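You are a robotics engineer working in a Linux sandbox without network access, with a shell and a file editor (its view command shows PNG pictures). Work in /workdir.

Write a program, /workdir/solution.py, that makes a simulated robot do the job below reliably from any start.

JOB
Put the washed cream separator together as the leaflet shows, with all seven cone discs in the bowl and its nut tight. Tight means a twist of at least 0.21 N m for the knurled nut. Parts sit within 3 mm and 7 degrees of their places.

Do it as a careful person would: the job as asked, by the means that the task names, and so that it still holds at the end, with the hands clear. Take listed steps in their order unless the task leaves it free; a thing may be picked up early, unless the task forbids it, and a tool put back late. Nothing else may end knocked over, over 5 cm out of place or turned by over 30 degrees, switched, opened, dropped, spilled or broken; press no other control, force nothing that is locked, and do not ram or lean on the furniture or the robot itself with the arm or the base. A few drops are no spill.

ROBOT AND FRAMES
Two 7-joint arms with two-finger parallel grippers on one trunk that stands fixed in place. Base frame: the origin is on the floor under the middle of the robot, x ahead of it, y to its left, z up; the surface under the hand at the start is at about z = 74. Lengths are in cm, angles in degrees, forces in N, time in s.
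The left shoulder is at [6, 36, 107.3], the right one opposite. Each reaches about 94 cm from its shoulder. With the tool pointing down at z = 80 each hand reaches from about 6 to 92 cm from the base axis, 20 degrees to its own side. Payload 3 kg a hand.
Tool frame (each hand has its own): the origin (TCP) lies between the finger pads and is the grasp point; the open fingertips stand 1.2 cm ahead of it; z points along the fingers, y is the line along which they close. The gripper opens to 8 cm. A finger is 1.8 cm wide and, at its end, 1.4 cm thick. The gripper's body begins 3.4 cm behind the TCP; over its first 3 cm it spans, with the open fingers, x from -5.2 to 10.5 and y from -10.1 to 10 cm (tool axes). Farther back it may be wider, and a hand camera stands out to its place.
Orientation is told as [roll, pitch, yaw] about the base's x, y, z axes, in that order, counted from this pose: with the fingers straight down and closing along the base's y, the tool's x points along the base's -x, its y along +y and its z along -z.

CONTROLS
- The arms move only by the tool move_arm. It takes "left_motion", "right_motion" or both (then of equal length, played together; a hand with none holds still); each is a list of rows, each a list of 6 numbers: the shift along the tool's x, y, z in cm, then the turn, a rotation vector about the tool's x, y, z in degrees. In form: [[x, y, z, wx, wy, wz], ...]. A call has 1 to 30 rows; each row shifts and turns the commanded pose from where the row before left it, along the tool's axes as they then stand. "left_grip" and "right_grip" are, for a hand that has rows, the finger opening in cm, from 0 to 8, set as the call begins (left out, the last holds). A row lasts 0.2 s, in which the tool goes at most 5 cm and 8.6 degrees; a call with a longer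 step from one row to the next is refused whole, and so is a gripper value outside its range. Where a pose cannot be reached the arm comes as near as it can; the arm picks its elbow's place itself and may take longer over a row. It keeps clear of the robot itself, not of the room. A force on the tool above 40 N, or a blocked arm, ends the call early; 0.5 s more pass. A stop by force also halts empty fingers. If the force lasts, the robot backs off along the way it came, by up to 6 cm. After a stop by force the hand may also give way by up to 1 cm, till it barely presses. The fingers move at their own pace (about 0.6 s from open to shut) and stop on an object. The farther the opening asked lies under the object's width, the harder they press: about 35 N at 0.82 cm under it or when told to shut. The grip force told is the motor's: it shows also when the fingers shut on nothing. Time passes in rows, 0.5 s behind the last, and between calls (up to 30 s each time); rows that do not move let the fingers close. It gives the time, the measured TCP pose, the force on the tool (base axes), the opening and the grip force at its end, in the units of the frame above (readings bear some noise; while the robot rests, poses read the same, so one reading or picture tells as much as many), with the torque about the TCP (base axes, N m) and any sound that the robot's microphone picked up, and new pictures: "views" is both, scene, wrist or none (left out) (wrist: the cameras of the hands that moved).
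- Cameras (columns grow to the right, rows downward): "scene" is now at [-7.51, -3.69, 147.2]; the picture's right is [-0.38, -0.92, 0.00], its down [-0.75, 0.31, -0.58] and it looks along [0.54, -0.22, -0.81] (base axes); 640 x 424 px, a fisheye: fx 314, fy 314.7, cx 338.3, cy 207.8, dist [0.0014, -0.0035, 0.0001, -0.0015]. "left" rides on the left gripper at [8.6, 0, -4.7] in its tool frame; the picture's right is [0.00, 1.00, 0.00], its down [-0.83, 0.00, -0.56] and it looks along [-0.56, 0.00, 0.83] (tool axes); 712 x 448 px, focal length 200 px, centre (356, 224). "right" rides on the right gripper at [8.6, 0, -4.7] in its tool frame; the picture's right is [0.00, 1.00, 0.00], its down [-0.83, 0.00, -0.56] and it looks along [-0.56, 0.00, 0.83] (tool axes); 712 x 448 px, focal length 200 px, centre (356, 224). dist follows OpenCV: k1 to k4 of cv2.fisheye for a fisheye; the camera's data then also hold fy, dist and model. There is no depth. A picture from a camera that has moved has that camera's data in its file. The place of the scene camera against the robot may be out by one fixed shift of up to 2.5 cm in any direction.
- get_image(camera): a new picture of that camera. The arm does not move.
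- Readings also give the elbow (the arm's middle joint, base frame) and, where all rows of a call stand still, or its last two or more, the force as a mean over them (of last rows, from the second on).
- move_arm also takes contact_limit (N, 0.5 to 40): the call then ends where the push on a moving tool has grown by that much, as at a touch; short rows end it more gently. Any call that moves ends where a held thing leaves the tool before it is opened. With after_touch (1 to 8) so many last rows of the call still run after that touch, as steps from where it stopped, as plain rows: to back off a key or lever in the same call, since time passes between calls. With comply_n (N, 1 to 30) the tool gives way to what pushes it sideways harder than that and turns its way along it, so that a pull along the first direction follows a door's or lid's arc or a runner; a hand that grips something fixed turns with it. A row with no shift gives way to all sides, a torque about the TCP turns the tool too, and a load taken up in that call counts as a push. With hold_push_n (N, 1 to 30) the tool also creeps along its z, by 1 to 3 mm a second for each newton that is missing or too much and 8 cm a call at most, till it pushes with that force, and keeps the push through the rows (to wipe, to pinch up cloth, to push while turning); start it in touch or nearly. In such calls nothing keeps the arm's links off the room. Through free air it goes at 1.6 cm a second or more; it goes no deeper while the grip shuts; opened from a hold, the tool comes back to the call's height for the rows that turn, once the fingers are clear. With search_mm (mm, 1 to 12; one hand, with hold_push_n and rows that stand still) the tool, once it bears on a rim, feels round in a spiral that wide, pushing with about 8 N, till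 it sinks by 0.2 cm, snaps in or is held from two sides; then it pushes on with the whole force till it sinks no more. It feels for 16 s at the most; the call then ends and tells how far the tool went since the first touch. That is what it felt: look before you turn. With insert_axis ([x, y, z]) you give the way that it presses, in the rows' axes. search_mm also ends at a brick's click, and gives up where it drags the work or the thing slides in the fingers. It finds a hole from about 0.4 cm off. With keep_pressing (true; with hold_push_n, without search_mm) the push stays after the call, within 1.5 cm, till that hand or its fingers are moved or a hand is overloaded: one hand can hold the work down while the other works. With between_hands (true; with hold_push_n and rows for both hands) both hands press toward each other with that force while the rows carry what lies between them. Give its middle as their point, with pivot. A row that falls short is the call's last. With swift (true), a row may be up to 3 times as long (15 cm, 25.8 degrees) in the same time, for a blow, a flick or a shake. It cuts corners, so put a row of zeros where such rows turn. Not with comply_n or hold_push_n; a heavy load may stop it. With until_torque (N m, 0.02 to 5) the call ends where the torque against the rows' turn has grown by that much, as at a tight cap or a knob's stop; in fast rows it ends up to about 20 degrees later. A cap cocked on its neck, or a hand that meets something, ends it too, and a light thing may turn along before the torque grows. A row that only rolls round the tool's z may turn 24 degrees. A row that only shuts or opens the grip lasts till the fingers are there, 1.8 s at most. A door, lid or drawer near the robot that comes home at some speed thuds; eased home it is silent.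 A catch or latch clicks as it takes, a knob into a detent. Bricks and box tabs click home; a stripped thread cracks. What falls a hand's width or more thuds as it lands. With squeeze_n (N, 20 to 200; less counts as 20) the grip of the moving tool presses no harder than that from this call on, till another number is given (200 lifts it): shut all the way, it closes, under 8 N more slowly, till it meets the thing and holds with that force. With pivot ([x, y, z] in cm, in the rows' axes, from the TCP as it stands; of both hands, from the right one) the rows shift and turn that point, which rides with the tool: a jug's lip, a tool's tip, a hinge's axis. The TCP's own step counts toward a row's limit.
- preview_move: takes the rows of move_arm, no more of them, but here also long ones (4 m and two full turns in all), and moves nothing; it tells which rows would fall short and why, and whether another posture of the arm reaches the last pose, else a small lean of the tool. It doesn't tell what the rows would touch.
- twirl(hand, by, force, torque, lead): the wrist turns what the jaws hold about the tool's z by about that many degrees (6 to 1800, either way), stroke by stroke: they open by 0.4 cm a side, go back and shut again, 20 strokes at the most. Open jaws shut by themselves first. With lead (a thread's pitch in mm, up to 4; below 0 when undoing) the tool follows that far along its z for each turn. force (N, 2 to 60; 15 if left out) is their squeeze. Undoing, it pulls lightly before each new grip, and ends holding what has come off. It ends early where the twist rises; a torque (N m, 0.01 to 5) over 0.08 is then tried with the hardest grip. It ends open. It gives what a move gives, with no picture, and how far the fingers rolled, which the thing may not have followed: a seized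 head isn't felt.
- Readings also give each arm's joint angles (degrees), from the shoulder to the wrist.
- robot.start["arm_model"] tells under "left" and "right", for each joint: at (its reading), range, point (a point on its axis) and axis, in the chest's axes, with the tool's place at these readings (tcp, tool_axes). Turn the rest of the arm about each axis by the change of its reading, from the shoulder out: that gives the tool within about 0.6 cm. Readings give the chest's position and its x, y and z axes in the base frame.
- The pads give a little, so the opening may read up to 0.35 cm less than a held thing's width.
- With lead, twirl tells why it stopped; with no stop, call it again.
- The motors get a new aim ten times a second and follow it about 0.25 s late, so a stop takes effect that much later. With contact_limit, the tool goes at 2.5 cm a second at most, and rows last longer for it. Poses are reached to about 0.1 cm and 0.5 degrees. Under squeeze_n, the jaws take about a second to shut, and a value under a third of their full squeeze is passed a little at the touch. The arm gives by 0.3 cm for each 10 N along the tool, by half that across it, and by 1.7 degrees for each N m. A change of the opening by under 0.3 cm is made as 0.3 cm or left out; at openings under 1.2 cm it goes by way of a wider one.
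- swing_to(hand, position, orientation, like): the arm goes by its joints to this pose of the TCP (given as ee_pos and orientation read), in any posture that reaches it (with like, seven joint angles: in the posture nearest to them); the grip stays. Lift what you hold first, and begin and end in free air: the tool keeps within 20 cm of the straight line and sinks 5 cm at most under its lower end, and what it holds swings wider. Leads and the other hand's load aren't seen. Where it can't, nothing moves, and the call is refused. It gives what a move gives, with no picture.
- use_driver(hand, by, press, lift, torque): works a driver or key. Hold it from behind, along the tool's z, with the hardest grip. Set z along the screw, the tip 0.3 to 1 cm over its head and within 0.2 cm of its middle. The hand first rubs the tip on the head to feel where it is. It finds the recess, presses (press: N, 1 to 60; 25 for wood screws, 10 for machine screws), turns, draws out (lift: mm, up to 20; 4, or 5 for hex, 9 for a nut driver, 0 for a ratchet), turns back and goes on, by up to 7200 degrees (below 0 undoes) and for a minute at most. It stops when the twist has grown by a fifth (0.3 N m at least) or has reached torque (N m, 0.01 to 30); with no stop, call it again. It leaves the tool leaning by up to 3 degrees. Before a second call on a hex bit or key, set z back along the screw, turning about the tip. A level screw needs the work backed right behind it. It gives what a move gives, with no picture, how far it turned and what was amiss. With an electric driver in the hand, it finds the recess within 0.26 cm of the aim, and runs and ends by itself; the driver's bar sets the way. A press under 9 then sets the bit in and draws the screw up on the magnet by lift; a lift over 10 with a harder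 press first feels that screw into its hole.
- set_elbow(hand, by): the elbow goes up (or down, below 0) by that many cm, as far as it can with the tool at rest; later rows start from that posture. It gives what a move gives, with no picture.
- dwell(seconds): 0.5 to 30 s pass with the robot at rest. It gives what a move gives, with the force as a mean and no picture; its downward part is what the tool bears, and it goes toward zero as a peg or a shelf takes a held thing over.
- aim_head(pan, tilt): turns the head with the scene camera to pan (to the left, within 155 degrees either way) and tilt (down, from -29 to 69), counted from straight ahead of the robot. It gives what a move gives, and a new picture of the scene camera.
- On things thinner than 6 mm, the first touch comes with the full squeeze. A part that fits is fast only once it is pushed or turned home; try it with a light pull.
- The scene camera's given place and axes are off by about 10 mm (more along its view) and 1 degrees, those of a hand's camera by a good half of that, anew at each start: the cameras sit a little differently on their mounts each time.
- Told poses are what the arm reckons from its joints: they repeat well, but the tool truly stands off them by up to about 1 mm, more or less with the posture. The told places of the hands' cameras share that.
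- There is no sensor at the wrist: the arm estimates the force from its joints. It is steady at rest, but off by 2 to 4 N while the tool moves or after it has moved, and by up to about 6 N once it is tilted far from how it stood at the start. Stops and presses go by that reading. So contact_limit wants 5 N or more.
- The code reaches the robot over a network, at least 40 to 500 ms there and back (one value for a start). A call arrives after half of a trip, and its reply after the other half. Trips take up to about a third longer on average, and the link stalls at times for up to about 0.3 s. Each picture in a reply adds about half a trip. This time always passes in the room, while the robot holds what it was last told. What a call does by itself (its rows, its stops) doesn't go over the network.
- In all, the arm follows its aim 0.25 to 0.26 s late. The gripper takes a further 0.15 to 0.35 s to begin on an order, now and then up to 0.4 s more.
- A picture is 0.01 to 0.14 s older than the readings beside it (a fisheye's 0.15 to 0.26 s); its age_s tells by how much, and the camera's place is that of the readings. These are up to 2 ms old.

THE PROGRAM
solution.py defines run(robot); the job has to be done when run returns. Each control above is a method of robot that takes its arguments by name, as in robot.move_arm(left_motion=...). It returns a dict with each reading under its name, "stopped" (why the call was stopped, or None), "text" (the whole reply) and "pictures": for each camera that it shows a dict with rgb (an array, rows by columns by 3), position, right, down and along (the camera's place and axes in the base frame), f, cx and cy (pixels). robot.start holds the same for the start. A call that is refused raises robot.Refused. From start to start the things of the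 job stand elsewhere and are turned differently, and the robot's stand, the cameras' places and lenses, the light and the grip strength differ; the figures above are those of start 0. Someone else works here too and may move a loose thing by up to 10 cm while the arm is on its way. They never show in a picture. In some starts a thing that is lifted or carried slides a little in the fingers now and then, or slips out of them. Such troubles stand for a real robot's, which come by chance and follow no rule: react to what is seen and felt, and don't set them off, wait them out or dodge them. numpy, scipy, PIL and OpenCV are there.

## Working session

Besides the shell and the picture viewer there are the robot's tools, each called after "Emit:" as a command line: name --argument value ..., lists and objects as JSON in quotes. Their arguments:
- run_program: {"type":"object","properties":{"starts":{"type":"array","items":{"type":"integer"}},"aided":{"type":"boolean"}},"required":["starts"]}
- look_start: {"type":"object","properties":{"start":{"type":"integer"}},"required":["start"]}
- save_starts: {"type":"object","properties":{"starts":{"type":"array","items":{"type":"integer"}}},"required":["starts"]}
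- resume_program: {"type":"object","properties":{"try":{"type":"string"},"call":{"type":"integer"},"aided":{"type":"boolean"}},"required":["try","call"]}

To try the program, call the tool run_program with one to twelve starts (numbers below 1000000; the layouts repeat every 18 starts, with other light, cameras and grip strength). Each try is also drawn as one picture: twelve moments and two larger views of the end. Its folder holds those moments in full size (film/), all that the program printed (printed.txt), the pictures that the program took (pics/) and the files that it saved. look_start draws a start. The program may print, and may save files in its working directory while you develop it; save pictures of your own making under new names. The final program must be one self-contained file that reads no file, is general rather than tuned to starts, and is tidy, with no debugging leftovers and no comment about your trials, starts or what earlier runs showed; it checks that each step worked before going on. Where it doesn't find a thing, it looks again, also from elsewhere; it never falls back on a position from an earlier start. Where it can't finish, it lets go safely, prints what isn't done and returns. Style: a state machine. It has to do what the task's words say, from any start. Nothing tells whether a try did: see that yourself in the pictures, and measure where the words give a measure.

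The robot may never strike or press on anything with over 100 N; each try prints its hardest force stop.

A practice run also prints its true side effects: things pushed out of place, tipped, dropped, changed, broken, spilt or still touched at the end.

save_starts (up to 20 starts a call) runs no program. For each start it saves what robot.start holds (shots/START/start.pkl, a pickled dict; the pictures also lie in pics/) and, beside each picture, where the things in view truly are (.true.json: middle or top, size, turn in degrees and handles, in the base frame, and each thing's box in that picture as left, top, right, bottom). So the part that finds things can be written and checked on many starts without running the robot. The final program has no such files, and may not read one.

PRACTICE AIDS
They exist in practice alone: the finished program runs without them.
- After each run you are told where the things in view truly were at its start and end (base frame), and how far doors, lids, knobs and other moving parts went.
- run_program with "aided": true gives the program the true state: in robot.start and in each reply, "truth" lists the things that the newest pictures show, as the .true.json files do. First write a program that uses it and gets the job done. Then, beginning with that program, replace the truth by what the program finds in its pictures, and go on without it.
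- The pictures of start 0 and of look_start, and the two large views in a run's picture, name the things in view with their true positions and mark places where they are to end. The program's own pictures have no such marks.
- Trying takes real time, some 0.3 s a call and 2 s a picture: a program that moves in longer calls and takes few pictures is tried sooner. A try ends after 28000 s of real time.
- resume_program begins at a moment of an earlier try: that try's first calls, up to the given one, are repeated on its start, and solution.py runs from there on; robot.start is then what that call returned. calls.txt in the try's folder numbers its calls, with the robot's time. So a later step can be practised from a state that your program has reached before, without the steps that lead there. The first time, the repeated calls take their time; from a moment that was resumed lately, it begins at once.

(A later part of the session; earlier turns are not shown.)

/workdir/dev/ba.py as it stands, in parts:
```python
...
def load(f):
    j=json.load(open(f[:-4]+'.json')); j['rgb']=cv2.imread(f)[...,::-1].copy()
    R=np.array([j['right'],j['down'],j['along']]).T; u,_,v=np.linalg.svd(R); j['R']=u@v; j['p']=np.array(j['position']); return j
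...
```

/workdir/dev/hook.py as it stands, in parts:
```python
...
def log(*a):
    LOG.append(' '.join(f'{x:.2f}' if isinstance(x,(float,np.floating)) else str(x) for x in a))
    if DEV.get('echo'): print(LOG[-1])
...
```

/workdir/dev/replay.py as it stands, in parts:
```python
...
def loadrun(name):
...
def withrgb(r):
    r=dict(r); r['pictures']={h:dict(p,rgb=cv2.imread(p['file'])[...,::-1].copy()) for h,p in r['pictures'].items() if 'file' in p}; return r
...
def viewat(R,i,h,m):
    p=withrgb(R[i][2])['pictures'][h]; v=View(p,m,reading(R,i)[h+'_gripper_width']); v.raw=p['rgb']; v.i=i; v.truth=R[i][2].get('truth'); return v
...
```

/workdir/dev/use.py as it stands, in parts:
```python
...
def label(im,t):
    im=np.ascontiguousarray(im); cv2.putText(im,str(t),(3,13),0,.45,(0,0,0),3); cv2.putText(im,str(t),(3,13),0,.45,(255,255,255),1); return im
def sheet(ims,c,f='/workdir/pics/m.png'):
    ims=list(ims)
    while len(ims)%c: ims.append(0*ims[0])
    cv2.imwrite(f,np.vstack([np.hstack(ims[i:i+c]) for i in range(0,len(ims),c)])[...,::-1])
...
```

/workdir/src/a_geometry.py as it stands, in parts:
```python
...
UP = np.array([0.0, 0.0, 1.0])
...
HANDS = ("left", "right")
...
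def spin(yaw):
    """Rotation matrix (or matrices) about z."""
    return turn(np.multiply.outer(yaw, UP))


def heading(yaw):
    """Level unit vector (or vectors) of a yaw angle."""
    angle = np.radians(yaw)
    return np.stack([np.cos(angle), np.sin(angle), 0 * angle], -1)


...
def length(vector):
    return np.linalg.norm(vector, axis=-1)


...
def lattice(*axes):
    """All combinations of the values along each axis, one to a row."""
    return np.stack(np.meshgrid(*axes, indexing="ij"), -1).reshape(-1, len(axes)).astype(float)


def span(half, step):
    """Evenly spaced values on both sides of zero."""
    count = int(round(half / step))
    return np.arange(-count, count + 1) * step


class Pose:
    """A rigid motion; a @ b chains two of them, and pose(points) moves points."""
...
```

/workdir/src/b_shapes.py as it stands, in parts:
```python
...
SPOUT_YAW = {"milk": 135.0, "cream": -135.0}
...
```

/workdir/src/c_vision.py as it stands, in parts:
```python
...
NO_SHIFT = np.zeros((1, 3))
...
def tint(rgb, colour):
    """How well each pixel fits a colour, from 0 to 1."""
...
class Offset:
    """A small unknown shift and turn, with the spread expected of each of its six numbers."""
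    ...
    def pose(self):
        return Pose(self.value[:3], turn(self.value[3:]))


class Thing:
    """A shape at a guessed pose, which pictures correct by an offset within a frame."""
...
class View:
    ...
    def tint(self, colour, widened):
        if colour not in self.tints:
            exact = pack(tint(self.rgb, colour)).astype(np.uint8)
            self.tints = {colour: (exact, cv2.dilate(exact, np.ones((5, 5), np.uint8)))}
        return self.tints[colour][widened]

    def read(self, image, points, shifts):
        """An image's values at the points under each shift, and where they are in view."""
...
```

Emit:
run_program --starts '[125,15,11,113,114,116,112,131,126,128]' --aided true

```text
start 125: the program ran to its end; ended at 393 s after 203 calls; force stops 0; side effects: none; picture: runs/062_start125/film.png
truly, at the start (base frame, cm): bowl base middle [73.8, 15.2, 78.6], turned 95.0 degrees; rubber ring middle [64.0, 15.7, 76.1], turned -90.0 degrees; cone disc middle [55.2, 33.8, 77.0], turned -92.0 degrees; cone disc middle [55.0, 26.6, 77.0], turned -92.0 degrees; cone disc middle [54.8, 19.5, 77.0], turned -92.0 degrees; cone disc middle [54.6, 12.3, 77.0], turned -92.0 degrees; cone disc middle [47.6, 34.1, 77.0], turned -92.0 degrees; cone disc middle [47.4, 26.9, 77.0], turned -92.0 degrees; cone disc middle [47.2, 19.7, 77.0], turned -92.0 degrees; necked disc middle [47.0, 12.5, 77.4], turned -92.0 degrees; bowl hood middle [83.3, 19.6, 77.0], turned 56.0 degrees; milk spout middle [68.2, -19.0, 76.8], turned -135.0 degrees; cream spout middle [45.4, -19.6, 76.2], turned 27.0 degrees; float chamber middle [44.3, -39.9, 75.7], turned -129.0 degrees; float middle [44.9, 2.3, 74.8], turned -100.0 degrees; milk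 vat middle [66.8, -49.5, 77.1], turned 65.0 degrees
truly, at the end (base frame, cm): rubber ring middle [64.0, 15.7, 76.1], turned -90.0 degrees; cone disc middle [55.2, 33.8, 77.0], turned -92.0 degrees; cone disc middle [55.0, 26.6, 77.0], turned -92.0 degrees; cone disc middle [54.8, 19.5, 77.0], turned -92.0 degrees; cone disc middle [54.6, 12.3, 77.0], turned -92.0 degrees; cone disc middle [47.6, 34.1, 77.0], turned -92.0 degrees; cone disc middle [47.4, 26.9, 77.0], turned -92.0 degrees; cone disc middle [47.2, 19.7, 77.0], turned -92.0 degrees; necked disc middle [47.0, 12.5, 77.4], turned -92.0 degrees; bowl hood middle [83.3, 19.6, 77.0], turned 56.0 degrees; milk spout middle [54.2, -5.3, 82.7], turned 136.0 degrees; cream spout middle [54.1, -8.8, 87.1], turned -135.0 degrees; float chamber middle [55.9, -7.1, 90.3], turned -125.0 degrees; milk vat middle [56.0, -7.1, 94.4], turned 97.0 degrees; vat stopper middle [56.0, -7.2, 96.0], turned -113.0 degrees; knurled nut middle [73.9, -4.5, 74.6], turned -110.0 degrees
pushed cham[0,-1,90.3] FLOAT[1,-1,90.5]
provoked 4 FLOAT[1,-1,90.5]
WAY 0.06 dcam 0.10 milk[1,0,82.7]136 cream[0,0,87.1]-135 cham[0,-1,90.3] FLOAT[1,-1,90.5] vat[1,-1,94.4]
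The separator is put together, but its nut was not felt tight.
MB 285 real 807 cpu 66

start 15: the program ran to its end; ended at 402 s after 239 calls; force stops 0; side effects: none; picture: runs/062_start15/film.png
truly, at the start (base frame, cm): bowl base middle [66.3, -2.8, 78.6], turned 75.0 degrees; rubber ring middle [58.9, 7.4, 76.1], turned -90.0 degrees; cone disc middle [41.5, 23.2, 77.0], turned -70.0 degrees; cone disc middle [43.9, 16.5, 77.0], turned -70.0 degrees; cone disc middle [46.4, 9.7, 77.0], turned -70.0 degrees; cone disc middle [48.8, 2.9, 77.0], turned -70.0 degrees; cone disc middle [34.3, 20.7, 77.0], turned -70.0 degrees; cone disc middle [36.8, 13.9, 77.0], turned -70.0 degrees; cone disc middle [39.2, 7.1, 77.0], turned -70.0 degrees; necked disc middle [41.6, 0.3, 77.4], turned -70.0 degrees; bowl hood middle [76.5, 21.4, 77.0], turned 67.0 degrees; milk spout middle [55.6, -40.8, 76.8], turned -165.0 degrees; cream spout middle [39.1, -37.6, 76.2], turned -86.0 degrees; float chamber middle [40.4, -62.3, 75.7], turned 76.0 degrees; float middle [35.4, -9.0, 74.8], turned 130.0 degrees; milk vat middle [64.1, -61.8, 77.1], turned -22.0 degrees
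truly, at the end (base frame, cm): bowl base middle [51.0, -17.0, 84.6], turned 88.0 degrees; rubber ring middle [58.9, 7.4, 76.1], turned -90.0 degrees; cone disc middle [41.5, 23.2, 77.0], turned -70.0 degrees; cone disc middle [43.9, 16.5, 77.0], turned -70.0 degrees; cone disc middle [46.4, 9.7, 77.0], turned -70.0 degrees; cone disc middle [48.8, 2.9, 77.0], turned -70.0 degrees; cone disc middle [34.3, 20.7, 77.0], turned -70.0 degrees; cone disc middle [36.8, 13.9, 77.0], turned -70.0 degrees; cone disc middle [39.2, 7.1, 77.0], turned -70.0 degrees; necked disc middle [41.6, 0.3, 77.4], turned -70.0 degrees; bowl hood middle [76.5, 21.4, 77.0], turned 67.0 degrees; milk spout middle [49.2, -15.2, 82.7], turned 135.0 degrees; cream spout middle [49.3, -18.8, 87.1], turned -134.0 degrees; float chamber middle [51.0, -17.0, 90.3], turned 106.0 degrees; milk vat middle [51.0, -17.1, 94.4], turned 29.0 degrees; vat stopper middle [51.0, -17.1, 96.0], turned -112.0 degrees
pushed cham[-1,0,90.3] FLOAT[-1,0,90.5]
provoked 2 FLOAT[0,0,90.5]
WAY 0.16 dcam 0.13 milk[-1,0,82.7]135 cream[0,0,87.1]-134 cham[-1,0,90.3] FLOAT[0,0,90.5] vat[0,0,94.4]
reset FLOAT[-1,-1,90.5]
WAY 0.04 dcam 0.09 milk[-1,0,82.7]135 cream[0,0,87.1]-134 cham[-1,0,90.3] FLOAT[-1,-1,90.5] vat[-1,-1,94.4]
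The separator is put together, but its nut was not felt tight.
MB 281 real 819 cpu 64 review>choose#186

start 11: the program ran to its end; ended at 417 s after 210 calls; force stops 0; side effects: none; picture: runs/062_start11/film.png
truly, at the start (base frame, cm): bowl base middle [74.5, 10.5, 78.7], turned -148.0 degrees; rubber ring middle [74.7, 23.8, 76.1], turned -95.0 degrees; cone disc middle [61.7, 41.9, 77.0], turned -98.0 degrees; cone disc middle [60.7, 34.7, 77.0], turned -98.0 degrees; cone disc middle [59.8, 27.6, 77.0], turned -98.0 degrees; cone disc middle [58.8, 20.5, 77.0], turned -98.0 degrees; cone disc middle [54.2, 42.9, 77.0], turned -98.0 degrees; cone disc middle [53.2, 35.8, 77.0], turned -98.0 degrees; cone disc middle [52.2, 28.6, 77.0], turned -98.0 degrees; necked disc middle [51.2, 21.5, 77.4], turned -98.0 degrees; bowl hood middle [82.5, 41.9, 77.0], turned 151.0 degrees; milk spout middle [83.4, -5.0, 76.8], turned 85.0 degrees; cream spout middle [62.7, -19.2, 76.2], turned -144.0 degrees; float chamber middle [52.7, -44.0, 75.7], turned 124.0 degrees; float middle [53.8, 1.8, 74.8], turned 15.0 degrees; milk vat middle [74.7, -45.2, 77.1], turned -168.0 degrees
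truly, at the end (base frame, cm): rubber ring middle [74.7, 23.8, 76.1], turned -95.0 degrees; cone disc middle [61.7, 41.9, 77.0], turned -98.0 degrees; cone disc middle [60.7, 34.7, 77.0], turned -98.0 degrees; cone disc middle [59.8, 27.6, 77.0], turned -98.0 degrees; cone disc middle [58.8, 20.5, 77.0], turned -98.0 degrees; cone disc middle [54.2, 42.9, 77.0], turned -98.0 degrees; cone disc middle [53.2, 35.8, 77.0], turned -98.0 degrees; cone disc middle [52.2, 28.6, 77.0], turned -98.0 degrees; necked disc middle [51.2, 21.5, 77.4], turned -98.0 degrees; bowl hood middle [82.5, 41.9, 77.0], turned 151.0 degrees; milk spout middle [64.3, 4.8, 82.7], turned 135.0 degrees; cream spout middle [64.3, 1.3, 87.1], turned -135.0 degrees; float chamber middle [66.1, 3.0, 90.3], turned 110.0 degrees; milk vat middle [66.0, 3.1, 94.4], turned -114.0 degrees; vat stopper middle [66.0, 3.1, 96.0], turned -117.0 degrees; knurled nut middle [52.4, 13.5, 74.6], turned 28.0 degrees
pushed cham[1,1,90.3] FLOAT[1,1,90.5]
provoked 4 FLOAT[1,1,90.5]
WAY 0.09 dcam 0.21 milk[1,1,82.7]135 cream[1,1,87.1]-135 cham[1,1,90.3] FLOAT[1,1,90.5] vat[0,2,94.4]
The separator is put together, but its nut was not felt tight.
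MB 281 real 850 cpu 60

start 113: the program ran to its end; ended at 496 s after 283 calls; force stops 0; side effects: none; picture: runs/062_start113/film.png
truly, at the start (base frame, cm): bowl base middle [83.5, 7.4, 78.6], turned -4.0 degrees; rubber ring middle [74.2, 21.7, 76.1], turned -89.0 degrees; cone disc middle [61.6, 33.2, 77.0], turned -87.0 degrees; cone disc middle [62.0, 26.1, 77.0], turned -87.0 degrees; cone disc middle [62.4, 18.9, 77.0], turned -87.0 degrees; cone disc middle [62.8, 11.7, 77.0], turned -87.0 degrees; cone disc middle [54.0, 32.8, 77.0], turned -87.0 degrees; cone disc middle [54.4, 25.6, 77.0], turned -87.0 degrees; cone disc middle [54.8, 18.4, 77.0], turned -87.0 degrees; necked disc middle [55.2, 11.3, 77.4], turned -87.0 degrees; bowl hood middle [83.0, 41.9, 77.0], turned -72.0 degrees; milk spout middle [77.5, -13.3, 76.8], turned -107.0 degrees; cream spout middle [59.2, -26.1, 76.2], turned 81.0 degrees; float chamber middle [55.9, -42.9, 75.7], turned 74.0 degrees; float middle [47.8, -25.7, 74.8], turned 161.0 degrees; milk vat middle [75.0, -34.8, 77.1], turned -3.0 degrees
truly, at the end (base frame, cm): rubber ring middle [74.2, 21.7, 76.1], turned -89.0 degrees; cone disc middle [61.6, 33.2, 77.0], turned -87.0 degrees; cone disc middle [62.0, 26.1, 77.0], turned -87.0 degrees; cone disc middle [62.4, 18.9, 77.0], turned -87.0 degrees; cone disc middle [62.8, 11.7, 77.0], turned -87.0 degrees; cone disc middle [54.0, 32.8, 77.0], turned -87.0 degrees; cone disc middle [54.4, 25.6, 77.0], turned -87.0 degrees; cone disc middle [54.8, 18.4, 77.0], turned -87.0 degrees; necked disc middle [55.2, 11.3, 77.4], turned -87.0 degrees; bowl hood middle [83.0, 41.9, 77.0], turned -72.0 degrees; milk spout middle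 [64.3, -0.3, 82.7], turned 136.0 degrees; cream spout middle [64.4, -3.9, 87.1], turned -135.0 degrees; float chamber middle [66.1, -2.1, 90.3], turned 34.0 degrees; milk vat middle [66.1, -2.1, 94.4], turned 26.0 degrees; vat stopper middle [66.1, -2.1, 96.0], turned -112.0 degrees; knurled nut middle [52.5, -12.5, 74.6], turned -95.0 degrees
pushed cham[-1,1,90.3] FLOAT[-2,1,90.5]
WAY 0.29 dcam 0.09 milk[0,0,82.7]135 cream[0,0,87.1]-134 cham[-1,1,90.3] FLOAT[-2,1,90.5] vat[-1,1,94.4]
reset FLOAT[1,1,90.5]
WAY 0.05 dcam 0.24 milk[1,0,82.7]136 cream[2,-1,87.1]-135 cham[1,0,90.3] FLOAT[1,1,90.5] vat[1,0,94.4]
The separator is put together, but its nut was not felt tight.
MB 281 real 888 cpu 78 review>choose#172

start 114: the program ran to its end; ended at 410 s after 218 calls; force stops 0; side effects: none; picture: runs/062_start114/film.png
truly, at the start (base frame, cm): bowl base middle [87.8, 4.2, 78.6], turned -47.0 degrees; rubber ring middle [81.1, 28.7, 76.1], turned -91.0 degrees; cone disc middle [66.3, 37.5, 77.0], turned -80.0 degrees; cone disc middle [67.5, 30.5, 77.0], turned -80.0 degrees; cone disc middle [68.8, 23.4, 77.0], turned -80.0 degrees; cone disc middle [70.1, 16.3, 77.0], turned -80.0 degrees; cone disc middle [58.8, 36.2, 77.0], turned -80.0 degrees; cone disc middle [60.1, 29.1, 77.0], turned -80.0 degrees; cone disc middle [61.3, 22.0, 77.0], turned -80.0 degrees; necked disc middle [62.6, 14.9, 77.4], turned -80.0 degrees; bowl hood middle [90.9, 52.9, 77.0], turned 61.0 degrees; milk spout middle [77.8, -13.6, 76.8], turned -142.0 degrees; cream spout middle [59.4, -4.0, 76.2], turned 91.0 degrees; float chamber middle [64.6, -41.0, 75.7], turned -178.0 degrees; float middle [59.5, -22.2, 74.8], turned -152.0 degrees; milk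 vat middle [84.2, -36.0, 77.1], turned 100.0 degrees
truly, at the end (base frame, cm): rubber ring middle [81.1, 28.7, 76.1], turned -91.0 degrees; cone disc middle [66.3, 37.5, 77.0], turned -80.0 degrees; cone disc middle [67.5, 30.5, 77.0], turned -80.0 degrees; cone disc middle [68.8, 23.4, 77.0], turned -80.0 degrees; cone disc middle [70.1, 16.3, 77.0], turned -80.0 degrees; cone disc middle [58.8, 36.2, 77.0], turned -80.0 degrees; cone disc middle [60.1, 29.1, 77.0], turned -80.0 degrees; cone disc middle [61.3, 22.0, 77.0], turned -80.0 degrees; necked disc middle [62.6, 14.9, 77.4], turned -80.0 degrees; bowl hood middle [90.9, 52.9, 77.0], turned 61.0 degrees; milk spout middle [69.2, 4.8, 82.7], turned 135.0 degrees; cream spout middle [69.2, 1.3, 87.1], turned -134.0 degrees; float chamber middle [71.0, 3.1, 90.3], turned 122.0 degrees; milk vat middle [71.0, 3.1, 94.4], turned 139.0 degrees; vat stopper middle [71.0, 3.2, 96.0], turned -121.0 degrees; knurled nut middle [53.5, 7.4, 74.6], turned 100.0 degrees
pushed cham[0,1,90.3] FLOAT[-1,0,90.5]
provoked 4 FLOAT[-1,0,90.5]
WAY 0.10 dcam 0.16 milk[0,0,82.7]135 cream[-1,1,87.1]-134 cham[0,1,90.3] FLOAT[-1,0,90.5] vat[0,1,94.4]
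The separator is put together, but its nut was not felt tight.
MB 281 real 808 cpu 56

start 116: the program ran to its end; ended at 501 s after 279 calls; force stops 0; side effects: none; picture: runs/062_start116/film.png
truly, at the start (base frame, cm): bowl base middle [89.7, 26.2, 78.6], turned 70.0 degrees; rubber ring middle [77.3, 22.7, 76.1], turned -106.0 degrees; cone disc middle [62.3, 36.6, 77.0], turned -92.0 degrees; cone disc middle [62.1, 29.4, 77.0], turned -92.0 degrees; cone disc middle [61.8, 22.2, 77.0], turned -92.0 degrees; cone disc middle [61.6, 15.0, 77.0], turned -92.0 degrees; cone disc middle [54.8, 36.9, 77.0], turned -92.0 degrees; cone disc middle [54.5, 29.7, 77.0], turned -92.0 degrees; cone disc middle [54.2, 22.5, 77.0], turned -92.0 degrees; necked disc middle [54.0, 15.3, 77.4], turned -92.0 degrees; bowl hood middle [87.5, 1.6, 77.0], turned -84.0 degrees; milk spout middle [75.9, -16.6, 76.8], turned 95.0 degrees; cream spout middle [58.4, -16.5, 76.2], turned -76.0 degrees; float chamber middle [61.1, -38.5, 75.7], turned -9.0 degrees; float middle [61.0, -2.4, 74.8], turned -133.0 degrees; milk vat middle [93.9, -36.2, 77.1], turned 162.0 degrees
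truly, at the end (base frame, cm): rubber ring middle [77.3, 22.7, 76.1], turned -106.0 degrees; cone disc middle [62.3, 36.6, 77.0], turned -92.0 degrees; cone disc middle [62.1, 29.4, 77.0], turned -92.0 degrees; cone disc middle [61.8, 22.2, 77.0], turned -92.0 degrees; cone disc middle [61.6, 15.0, 77.0], turned -92.0 degrees; cone disc middle [54.8, 36.9, 77.0], turned -92.0 degrees; cone disc middle [54.5, 29.7, 77.0], turned -92.0 degrees; cone disc middle [54.2, 22.5, 77.0], turned -92.0 degrees; necked disc middle [54.0, 15.3, 77.4], turned -92.0 degrees; milk spout middle [69.2, -0.2, 82.7], turned 134.0 degrees; cream spout middle [69.2, -3.7, 87.1], turned -135.0 degrees; float chamber middle [71.0, -2.0, 90.3], turned -59.0 degrees; milk vat middle [71.0, -2.1, 94.4], turned 128.0 degrees; vat stopper middle [71.0, -2.1, 96.0], turned -128.0 degrees; knurled nut middle [53.9, 2.5, 74.6], turned 38.0 degrees
pushed cham[0,2,90.3] FLOAT[0,0,90.5]
provoked 1 FLOAT[0,-1,90.5]
WAY 0.49 dcam 0.03 milk[1,0,82.7]135 cream[1,2,87.1]-135 cham[0,1,90.3] FLOAT[0,-1,90.5] vat[-1,0,94.4]
reset FLOAT[0,-1,90.5]
WAY 0.05 dcam 0.08 milk[-1,0,82.7]134 cream[0,1,87.1]-135 cham[0,0,90.3] FLOAT[0,-1,90.5] vat[0,-1,94.4]
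The separator is put together, but its nut was not felt tight.
MB 285 real 984 cpu 78 review>choose#179 approach>find#194 judge>choose#212

start 112: the program ran to its end; ended at 624 s after 348 calls; force stops 0; side effects: none; picture: runs/062_start112/film.png
truly, at the start (base frame, cm): bowl base middle [89.2, 16.4, 78.6], turned 88.0 degrees; rubber ring middle [78.7, 11.3, 76.1], turned -93.0 degrees; cone disc middle [63.3, 27.2, 77.0], turned -86.0 degrees; cone disc middle [63.8, 20.0, 77.0], turned -86.0 degrees; cone disc middle [64.3, 12.8, 77.0], turned -86.0 degrees; cone disc middle [64.8, 5.7, 77.0], turned -86.0 degrees; cone disc middle [55.7, 26.7, 77.0], turned -86.0 degrees; cone disc middle [56.2, 19.5, 77.0], turned -86.0 degrees; cone disc middle [56.7, 12.3, 77.0], turned -86.0 degrees; necked disc middle [57.2, 5.2, 77.4], turned -86.0 degrees; bowl hood middle [81.7, 30.7, 77.0], turned 152.0 degrees; milk spout middle [75.4, -25.4, 76.8], turned -92.0 degrees; cream spout middle [59.9, -33.1, 76.2], turned -71.0 degrees; float chamber middle [62.2, -60.7, 75.7], turned -135.0 degrees; float middle [78.0, -12.8, 74.8], turned 82.0 degrees; milk vat middle [83.7, -48.0, 77.1], turned 178.0 degrees
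truly, at the end (base frame, cm): rubber ring middle [78.7, 11.3, 76.1], turned -93.0 degrees; cone disc middle [63.3, 27.2, 77.0], turned -86.0 degrees; cone disc middle [63.8, 20.0, 77.0], turned -86.0 degrees; cone disc middle [64.3, 12.8, 77.0], turned -86.0 degrees; cone disc middle [64.8, 5.7, 77.0], turned -86.0 degrees; cone disc middle [55.7, 26.7, 77.0], turned -86.0 degrees; cone disc middle [56.2, 19.5, 77.0], turned -86.0 degrees; cone disc middle [56.7, 12.3, 77.0], turned -86.0 degrees; necked disc middle [57.2, 5.2, 77.4], turned -86.0 degrees; bowl hood middle [81.7, 30.7, 77.0], turned 152.0 degrees; milk spout middle [64.2, -10.2, 82.7], turned 134.0 degrees; cream spout middle [64.2, -13.7, 87.1], turned -135.0 degrees; float chamber middle [66.0, -12.0, 90.3], turned -138.0 degrees; milk vat middle [66.0, -12.1, 94.4], turned -101.0 degrees; vat stopper middle [66.0, -12.1, 96.0], turned -116.0 degrees; knurled nut middle [51.4, -10.1, 74.6], turned -179.0 degrees
pushed cham[1,0,90.3] FLOAT[0,0,90.5]
provoked 4 FLOAT[-3,0,90.5]
WAY 0.47 dcam 0.17 milk[-1,0,82.7]134 cream[-2,0,87.1]-136 cham[-1,0,90.3] FLOAT[-3,0,90.5] vat[-1,0,94.4]
reset FLOAT[0,-1,90.5]
WAY 0.08 dcam 0.19 milk[-1,0,82.7]134 cream[0,0,87.1]-135 cham[0,0,90.3] FLOAT[0,-1,90.5] vat[0,-1,94.4]
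The separator is put together, but its nut was not felt tight.
MB 282 real 1120 cpu 93 grasp>choose#76 approach>find#79 judge>choose#97 carry>lost#105 lost>find#107 judge>choose#125 review>choose#243

start 131: the program ran to its end; ended at 373 s after 187 calls; force stops 0; side effects: none; picture: runs/062_start131/film.png
truly, at the start (base frame, cm): bowl base middle [83.5, 7.4, 78.6], turned -4.0 degrees; rubber ring middle [74.2, 21.7, 76.1], turned -89.0 degrees; cone disc middle [61.6, 33.2, 77.0], turned -87.0 degrees; cone disc middle [62.0, 26.1, 77.0], turned -87.0 degrees; cone disc middle [62.4, 18.9, 77.0], turned -87.0 degrees; cone disc middle [62.8, 11.7, 77.0], turned -87.0 degrees; cone disc middle [54.0, 32.8, 77.0], turned -87.0 degrees; cone disc middle [54.4, 25.6, 77.0], turned -87.0 degrees; cone disc middle [54.8, 18.4, 77.0], turned -87.0 degrees; necked disc middle [55.2, 11.3, 77.4], turned -87.0 degrees; bowl hood middle [83.0, 41.9, 77.0], turned -72.0 degrees; milk spout middle [77.5, -13.3, 76.8], turned -107.0 degrees; cream spout middle [59.2, -26.1, 76.2], turned 81.0 degrees; float chamber middle [55.9, -42.9, 75.7], turned 74.0 degrees; float middle [47.8, -25.7, 74.8], turned 161.0 degrees; milk vat middle [75.0, -34.8, 77.1], turned -3.0 degrees
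truly, at the end (base frame, cm): rubber ring middle [74.2, 21.7, 76.1], turned -89.0 degrees; cone disc middle [61.6, 33.2, 77.0], turned -87.0 degrees; cone disc middle [62.0, 26.1, 77.0], turned -87.0 degrees; cone disc middle [62.4, 18.9, 77.0], turned -87.0 degrees; cone disc middle [62.8, 11.7, 77.0], turned -87.0 degrees; cone disc middle [54.0, 32.8, 77.0], turned -87.0 degrees; cone disc middle [54.4, 25.6, 77.0], turned -87.0 degrees; cone disc middle [54.8, 18.4, 77.0], turned -87.0 degrees; necked disc middle [55.2, 11.3, 77.4], turned -87.0 degrees; bowl hood middle [83.0, 41.9, 77.0], turned -72.0 degrees; milk spout middle [64.2, -0.3, 82.7], turned 135.0 degrees; cream spout middle [64.3, -3.8, 87.1], turned -135.0 degrees; float chamber middle [66.0, -2.0, 90.3], turned 34.0 degrees; milk vat middle [66.0, -1.9, 94.4], turned 26.0 degrees; vat stopper middle [65.9, -2.0, 96.0], turned -111.0 degrees; knurled nut middle [52.5, -12.5, 74.6], turned -95.0 degrees
pushed cham[0,0,90.3] FLOAT[0,0,90.5]
provoked 4 FLOAT[0,0,90.5]
WAY 0.12 dcam 0.06 milk[0,-1,82.7]135 cream[1,0,87.1]-135 cham[0,0,90.3] FLOAT[0,0,90.5] vat[0,1,94.4]
The separator is put together, but its nut was not felt tight.
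MB 282 real 818 cpu 56

start 126: the program ran to its end; ended at 495 s after 232 calls; force stops 0; side effects: none; picture: runs/062_start126/film.png
truly, at the start (base frame, cm): bowl base middle [80.5, -8.8, 78.6], turned 111.0 degrees; rubber ring middle [77.5, 14.2, 76.1], turned -61.0 degrees; cone disc middle [64.1, 23.9, 77.0], turned -108.0 degrees; cone disc middle [61.8, 17.0, 77.0], turned -108.0 degrees; cone disc middle [59.5, 10.2, 77.0], turned -108.0 degrees; cone disc middle [57.3, 3.4, 77.0], turned -108.0 degrees; cone disc middle [56.8, 26.3, 77.0], turned -108.0 degrees; cone disc middle [54.6, 19.4, 77.0], turned -108.0 degrees; cone disc middle [52.3, 12.6, 77.0], turned -108.0 degrees; necked disc middle [50.1, 5.7, 77.4], turned -108.0 degrees; bowl hood middle [59.2, 36.0, 77.0], turned 12.0 degrees; milk spout middle [76.2, -28.6, 76.8], turned -152.0 degrees; cream spout middle [57.3, -28.6, 76.2], turned -104.0 degrees; float chamber middle [62.6, -48.4, 75.7], turned 15.0 degrees; float middle [44.6, -14.8, 74.8], turned -1.0 degrees; milk vat middle [83.7, -47.9, 77.1], turned -72.0 degrees
truly, at the end (base frame, cm): rubber ring middle [77.4, 14.2, 76.1], turned -61.0 degrees; cone disc middle [64.1, 23.9, 77.0], turned -108.0 degrees; cone disc middle [61.8, 17.0, 77.0], turned -108.0 degrees; cone disc middle [59.5, 10.2, 77.0], turned -108.0 degrees; cone disc middle [57.3, 3.4, 77.0], turned -108.0 degrees; cone disc middle [56.8, 26.3, 77.0], turned -108.0 degrees; cone disc middle [54.6, 19.4, 77.0], turned -108.0 degrees; cone disc middle [52.3, 12.6, 77.0], turned -108.0 degrees; necked disc middle [50.1, 5.7, 77.4], turned -108.0 degrees; bowl hood middle [59.2, 36.0, 77.0], turned 12.0 degrees; milk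 spout middle [64.2, -5.2, 82.7], turned 135.0 degrees; cream spout middle [64.3, -8.8, 87.1], turned -135.0 degrees; float chamber middle [66.0, -7.0, 90.3], turned -2.0 degrees; milk vat middle [65.9, -7.1, 94.4], turned -93.0 degrees; vat stopper middle [66.0, -7.1, 96.0], turned -68.0 degrees; knurled nut middle [54.4, -6.8, 74.6], turned -153.0 degrees
pushed cham[0,0,90.3] FLOAT[-2,0,90.5]
provoked 4 FLOAT[-2,0,90.5]
WAY 0.09 dcam 0.11 milk[0,1,82.7]135 cream[1,0,87.1]-135 cham[0,0,90.3] FLOAT[-2,0,90.5] vat[-1,-1,94.4]
The separator is put together, but its nut was not felt tight.
MB 282 real 953 cpu 64 grasp>choose#41 approach>find#46 judge>choose#64

start 128: the program ran to its end; ended at 358 s after 180 calls; force stops 0; side effects: none; picture: runs/062_start128/film.png
truly, at the start (base frame, cm): bowl base middle [54.6, -5.7, 78.6], turned 171.0 degrees; rubber ring middle [78.6, 19.3, 76.1], turned -64.0 degrees; cone disc middle [64.2, 33.7, 77.0], turned -89.0 degrees; cone disc middle [64.4, 26.5, 77.0], turned -89.0 degrees; cone disc middle [64.6, 19.3, 77.0], turned -89.0 degrees; cone disc middle [64.7, 12.1, 77.0], turned -89.0 degrees; cone disc middle [56.6, 33.6, 77.0], turned -89.0 degrees; cone disc middle [56.8, 26.4, 77.0], turned -89.0 degrees; cone disc middle [57.0, 19.2, 77.0], turned -89.0 degrees; necked disc middle [57.1, 12.0, 77.4], turned -89.0 degrees; bowl hood middle [57.9, 44.5, 77.0], turned -35.0 degrees; milk spout middle [78.3, -21.1, 76.8], turned 76.0 degrees; cream spout middle [59.5, -25.4, 76.2], turned -140.0 degrees; float chamber middle [61.9, -47.6, 75.7], turned 88.0 degrees; float middle [47.8, 9.9, 74.8], turned 87.0 degrees; milk vat middle [78.6, -42.3, 77.1], turned 79.0 degrees
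truly, at the end (base frame, cm): rubber ring middle [78.6, 19.3, 76.1], turned -64.0 degrees; cone disc middle [64.2, 33.7, 77.0], turned -89.0 degrees; cone disc middle [64.4, 26.5, 77.0], turned -89.0 degrees; cone disc middle [64.6, 19.3, 77.0], turned -89.0 degrees; cone disc middle [64.7, 12.1, 77.0], turned -89.0 degrees; cone disc middle [56.6, 33.6, 77.0], turned -89.0 degrees; cone disc middle [56.8, 26.4, 77.0], turned -89.0 degrees; cone disc middle [57.0, 19.2, 77.0], turned -89.0 degrees; necked disc middle [57.1, 12.0, 77.4], turned -89.0 degrees; bowl hood middle [57.9, 44.5, 77.0], turned -35.0 degrees; milk spout middle [64.2, -0.3, 82.7], turned 135.0 degrees; cream spout middle [64.1, -3.9, 87.1], turned -135.0 degrees; float chamber middle [65.9, -2.1, 90.3], turned 74.0 degrees; milk vat middle [65.8, -2.1, 94.4], turned 114.0 degrees; vat stopper middle [65.8, -2.1, 96.0], turned -87.0 degrees
pushed cham[0,0,90.3] FLOAT[0,0,90.5]
provoked 4 FLOAT[0,0,90.5]
WAY 0.05 dcam 0.07 milk[1,0,82.7]135 cream[0,0,87.1]-135 cham[0,0,90.3] FLOAT[0,0,90.5] vat[-1,0,94.4]
The separator is put together, but its nut was not felt tight.
MB 281 real 674 cpu 53
```

```bash
cd /workdir; cat > dev/flo5.py <<'E'
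import pickle,sys,numpy as np
N={'milk spout':'milk','cream spout':'cream','float chamber':'cham','float':'FLOAT','milk vat':'vat'}
for run in sys.argv[1:]:
    R=pickle.load(open(f'/workdir/runs/{run}/rec.pkl','rb')); last={}
    print('==',run,[' '.join(l.split()[2:3]+l.split()[5:6]) for l in open(f'/workdir/runs/{run}/log.txt') if l.startswith('STEP')][-9:])
    for i,(n,k,r) in enumerate(R):
        if isinstance(r,dict) and r.get('pictures'):
            o=[]
            for t in r.get('truth',[]):
                if t['name'] in N and 80<t['centre'][2]<{'milk':82.9,'cream':87.3,'cham':90.5,'FLOAT':91,'vat':95}[N[t['name']]]:
                    s=f"{N[t['name']]}{t['centre'][:2]}{t['yaw']:.0f}".replace(' ','')
                    if last.get(t['name'])!=s: o.append(s); last[t['name']]=s
            if o: print(' ',i,*o)
E
python3 dev/flo5.py 062_start113 062_start116 062_start126; grep -A8 "review\|refit milk" runs/062_start113/log.txt | tail -60 | grep "refit \(milk\|cream\|chamber\)" | head -8
```

```text
== 062_start113 ['vat #121', 'stopper #136', 'stopped 1', 'float #185', 'chamber #197', 'cream #209', 'chamber #229', 'float #243', 'stopped 1']
  68 milk[64.2,-0.2]135
  84 milk[64.2,-0.3]135 cream[64.1,-3.8]-135
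  98 cham[66.0,-1.9]36
  115 FLOAT[65.9,-2.0]139
  132 cream[64.2,-3.9]-134 cham[65.9,-2.0]38 FLOAT[65.8,-2.1]141 vat[65.9,-2.0]26
  148 FLOAT[65.8,-2.0]141 vat[65.9,-1.9]26
  159 vat[65.9,-2.0]26
  191 milk[64.2,-0.2]136 cream[64.1,-3.4]-141 cham[66.0,-1.8]34
  215 milk[64.2,-0.2]137
  223 milk[64.3,-0.3]136 cream[64.5,-3.9]-135
  240 cham[66.2,-2.1]34
  257 FLOAT[66.1,-2.0]129
  272 cream[64.4,-3.9]-135 cham[66.1,-2.1]34 vat[66.1,-2.1]26
== 062_start116 ['float #100', 'vat #120', 'stopper #135', 'stopped 1', 'float #192', 'float #213', 'chamber #225', 'float #239', 'stopped 1']
  63 milk[69.2,-0.2]135
  83 milk[69.3,-0.2]135 cream[69.3,-3.5]-135
  97 cham[71.1,-1.8]-61
  114 FLOAT[71.1,-2.0]-88
  131 cham[71.0,-1.8]-61 FLOAT[71.0,-2.0]-88 vat[70.9,-1.8]128
  147 FLOAT[71.0,-1.9]-88
  164 FLOAT[71.0,-2.0]-88 vat[71.0,-1.9]128
  167 cream[69.3,-3.6]-135 cham[71.0,-1.9]-60 FLOAT[71.0,-2.1]-87 vat[70.9,-2.0]128
  186 milk[69.2,-0.2]134 cream[69.0,-3.8]-135 cham[70.8,-2.1]-60 FLOAT[70.4,-2.6]-87
  219 cham[70.7,-2.1]-60
  236 cream[69.2,-3.7]-135 cham[71.0,-2.0]-59
  253 FLOAT[71.0,-2.1]-117
  268 vat[71.0,-2.1]128
== 062_start126 ['base #32', 'base #42', 'base #65', 'milk #102', 'cream #118', 'chamber #135', 'float #149', 'vat #169', 'stopper #184']
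  116 milk[64.2,-5.2]135
  132 cream[64.3,-8.8]-135
  146 cream[64.4,-8.8]-135 cham[66.0,-7.0]-1
  163 FLOAT[65.9,-7.0]-6
  180 cream[64.3,-8.8]-135 FLOAT[65.8,-7.0]-6 vat[65.8,-7.0]-94
  209 cham[66.0,-7.0]-2 FLOAT[65.8,-7.0]-7 vat[65.8,-7.0]-93
  211 vat[65.9,-7.0]-93
  218 vat[65.9,-7.0]-94
  220 vat[65.9,-7.1]-93
  #55 refit milk score 0.58 d [-0.03 -0.09 -0.01] rot [-0.   0.  -0.2] err [-0.06 -0.18  0.07] truetilt 0
  #71 refit cream score 0.62 d [ 0.04 -0.13 -0.01] rot [ 0.  -0.  -0.1] err [ 0.07 -0.16  0.02] truetilt 0
  #171 refit milk score 0.08 d [-0.07  0.13 -0.  ] rot [ 0.  -0.   0.2] err [-0.05  0.06  0.03] truetilt 0
  #171 refit milk score 0.08 d [ 0.2  -0.18  0.  ] rot [ 0. -0.  0.] err [ 0.15 -0.12  0.03] truetilt 0
  #171 refit cream score 0.09 d [ 0.1  -0.02  0.  ] rot [ 0.   0.  -0.3] err [-0.03  0.01 -0.01] truetilt 0
  #171 refit cream score 0.09 d [ 0.08 -0.26 -0.  ] rot [-0.   0.   0.2] err [ 0.06 -0.26 -0.01] truetilt 0
  #171 refit chamber score 0.07 d [0.05 0.05 0.  ] rot [0. 0. 0.] err [0.09 0.   0.  ] truetilt 0
  #171 refit chamber score 0.07 d [-0.07 -0.1   0.  ] rot [-0.  0.  0.] err [ 0.02 -0.1   0.  ] truetilt 0
```

```bash
cd /workdir; cat > dev/t_front.py <<'E'
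exec(open('/workdir/dev/replay.py').read())
import re
ims=[]
for run in sys.argv[1:]:
    R=loadrun(run); L=open(f'runs/{run}/log.txt').read()
    j=[int(x) for x in re.findall(r'#(\d+) refit chamber score 0.[01]',L)][0]
    h=list(R[j][2]['pictures'])[0]; p=np.array(R[j][2]['pictures'][h]['position'])
    i=[i for i in range(j) if isinstance(R[i][2],dict) and h in R[i][2]['pictures'] and length(R[i][2]['pictures'][h]['position']-p)<.6][-1]
    for k in (i,j):
        im=withrgb(R[k][2])['pictures'][h]['rgb'][::-1,::-1][130:330,256:456]; ims.append(label(cv2.resize(im,None,fx=2,fy=2,interpolation=cv2.INTER_CUBIC),f'{run} {k}'))
sheet(ims,4)
E
python3 dev/t_front.py 062_start113 062_start112
```

```text
(no output)
```

View /workdir/pics/m.png

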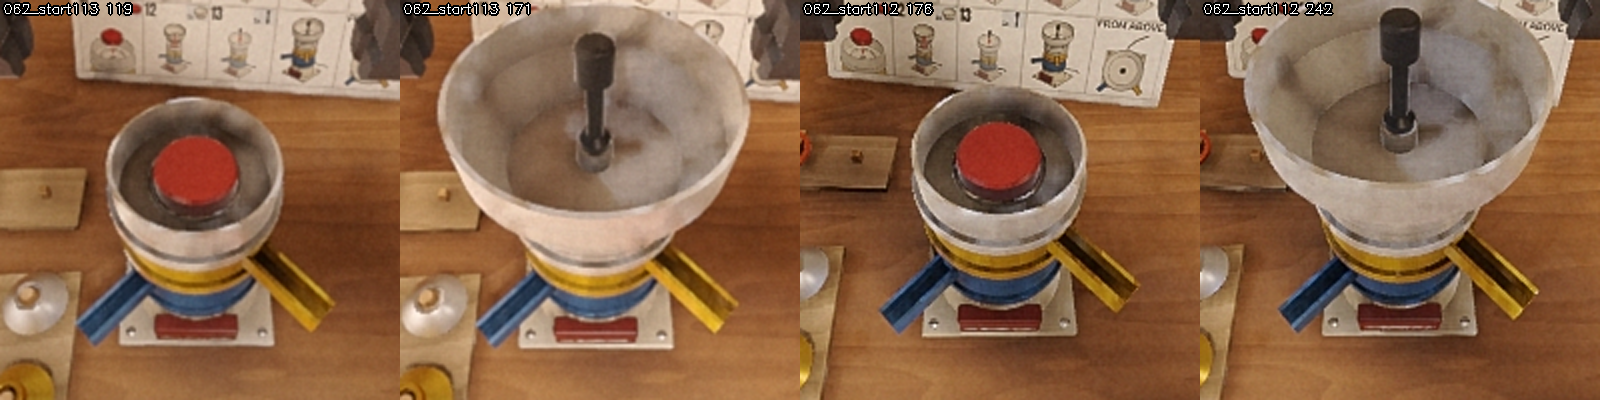

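```bash
cd /workdir; cat > dev/t_front2.py <<'E'
exec(open('/workdir/dev/replay.py').read())
import re
def cs(before,after,spout,mode):
    top={'milk':3.75,'cream':3.1}[spout.kind]
    points = spout.pose(lattice(np.arange(7, 11, 0.15), span(1.35, 0.15), [2.6]))
    shifts = lattice(span(0.6, 0.03), span(0.6, 0.03), [0])
    im=lambda v: v.tint(spout.shape.colour,False) if mode==0 else v.grain
    old=before.read(im(before),points,NO_SHIFT)[0]; new=after.read(im(after),points,shifts)[0]
    return shifts[((new-old)**2).reshape(len(shifts),-1).sum(1).argmin()][:2]
for run in sorted(glob.glob('runs/062_*')):
    run=run[5:]; R=loadrun(run); L=open(f'runs/{run}/log.txt').read()
    nums=[float(x) for x in re.findall(r'-?\d+\.\d*',[l for l in L.split('\n') if l.startswith('survey')][0])]
    M={h:Offset([1]*6) for h in HANDS}; M[HANDS[0]].value=np.array(nums[4:10]); M[HANDS[1]].value=np.array(nums[10:16])
    for j in sorted({int(x) for x in re.findall(r'#(\d+) refit milk score 0.[01]',L)}):
        h=list(R[j][2]['pictures'])[0]; p=np.array(R[j][2]['pictures'][h]['position'])
        if p[2]<105: continue
        i=[i for i in range(j) if isinstance(R[i][2],dict) and h in R[i][2]['pictures'] and length(R[i][2]['pictures'][h]['position']-p)<.6][-1]
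        a,b=viewat(R,i,h,M[h]),viewat(R,j,h,M[h]); o=[]
        for k,z in (('milk',5.9),('cream',10.9)):
            s=Thing(k,Pose(np.array(nums[:3])+z*UP,spin(SPOUT_YAW[k])))
            T=[[np.array(t['centre'])+6.8*heading(t['yaw']) for t in v.truth if t['name']==k+' spout'][0] for v in (a,b)]
            o+=[k,(T[1]-T[0])[:2].round(1),cs(a,b,s,0),cs(a,b,s,1)]
        print(run[9:],j,*o)
E
OMP_NUM_THREADS=1 python3 dev/t_front2.py
```

```text
11 209 milk [0. 0.] [ 0.15 -0.03] [0.06 0.  ] cream [0. 0.] [ 0.12 -0.09] [ 0.03 -0.06]
112 242 milk [-0.   0.2] [-0.03  0.06] [-0.06  0.09] cream [-0.4  0.2] [-0.42  0.12] [-0.45  0.18]
112 347 milk [0. 0.] [0. 0.] [ 0.03 -0.03] cream [ 0.  -0.1] [-0.03  0.03] [-0.03  0.  ]
113 171 milk [0. 0.] [ 0.09 -0.06] [ 0.09 -0.06] cream [ 0.2 -0.2] [ 0.12 -0.21] [ 0.12 -0.27]
113 282 milk [0. 0.] [ 0.   -0.03] [-0.03  0.  ] cream [-0.1  0. ] [ 0.   -0.03] [-0.03 -0.06]
114 217 milk [0. 0.] [-0.03  0.  ] [-0.03 -0.03] cream [0.  0.1] [0.03 0.03] [0.03 0.03]
116 178 milk [0. 0.] [-0.03 -0.06] [ 0.   -0.06] cream [ 0.  -0.1] [ 0.   -0.12] [-0.06 -0.15]
116 278 milk [0. 0.] [0. 0.] [0. 0.] cream [0. 0.] [0. 0.] [0. 0.]
125 202 milk [0. 0.] [-0.03 -0.03] [-0.03 -0.06] cream [0. 0.] [-0.06 -0.03] [0. 0.]
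126 231 milk [0. 0.] [0. 0.] [-0.03  0.  ] cream [-0.1  0. ] [-0.09  0.03] [-0.06  0.03]
128 179 milk [0. 0.] [0.03 0.03] [0.03 0.03] cream [0. 0.] [0.   0.06] [0.   0.03]
131 186 milk [0. 0.] [0.03 0.  ] [0.06 0.  ] cream [0. 0.] [0.03 0.03] [0.03 0.  ]
15 185 milk [0. 0.] [0.   0.06] [-0.06  0.  ] cream [ 0.1 -0.1] [-0.03  0.  ] [-0.03 -0.03]
15 238 milk [0. 0.] [0.03 0.03] [0. 0.] cream [0. 0.] [-0.06  0.  ] [0.   0.03]
```

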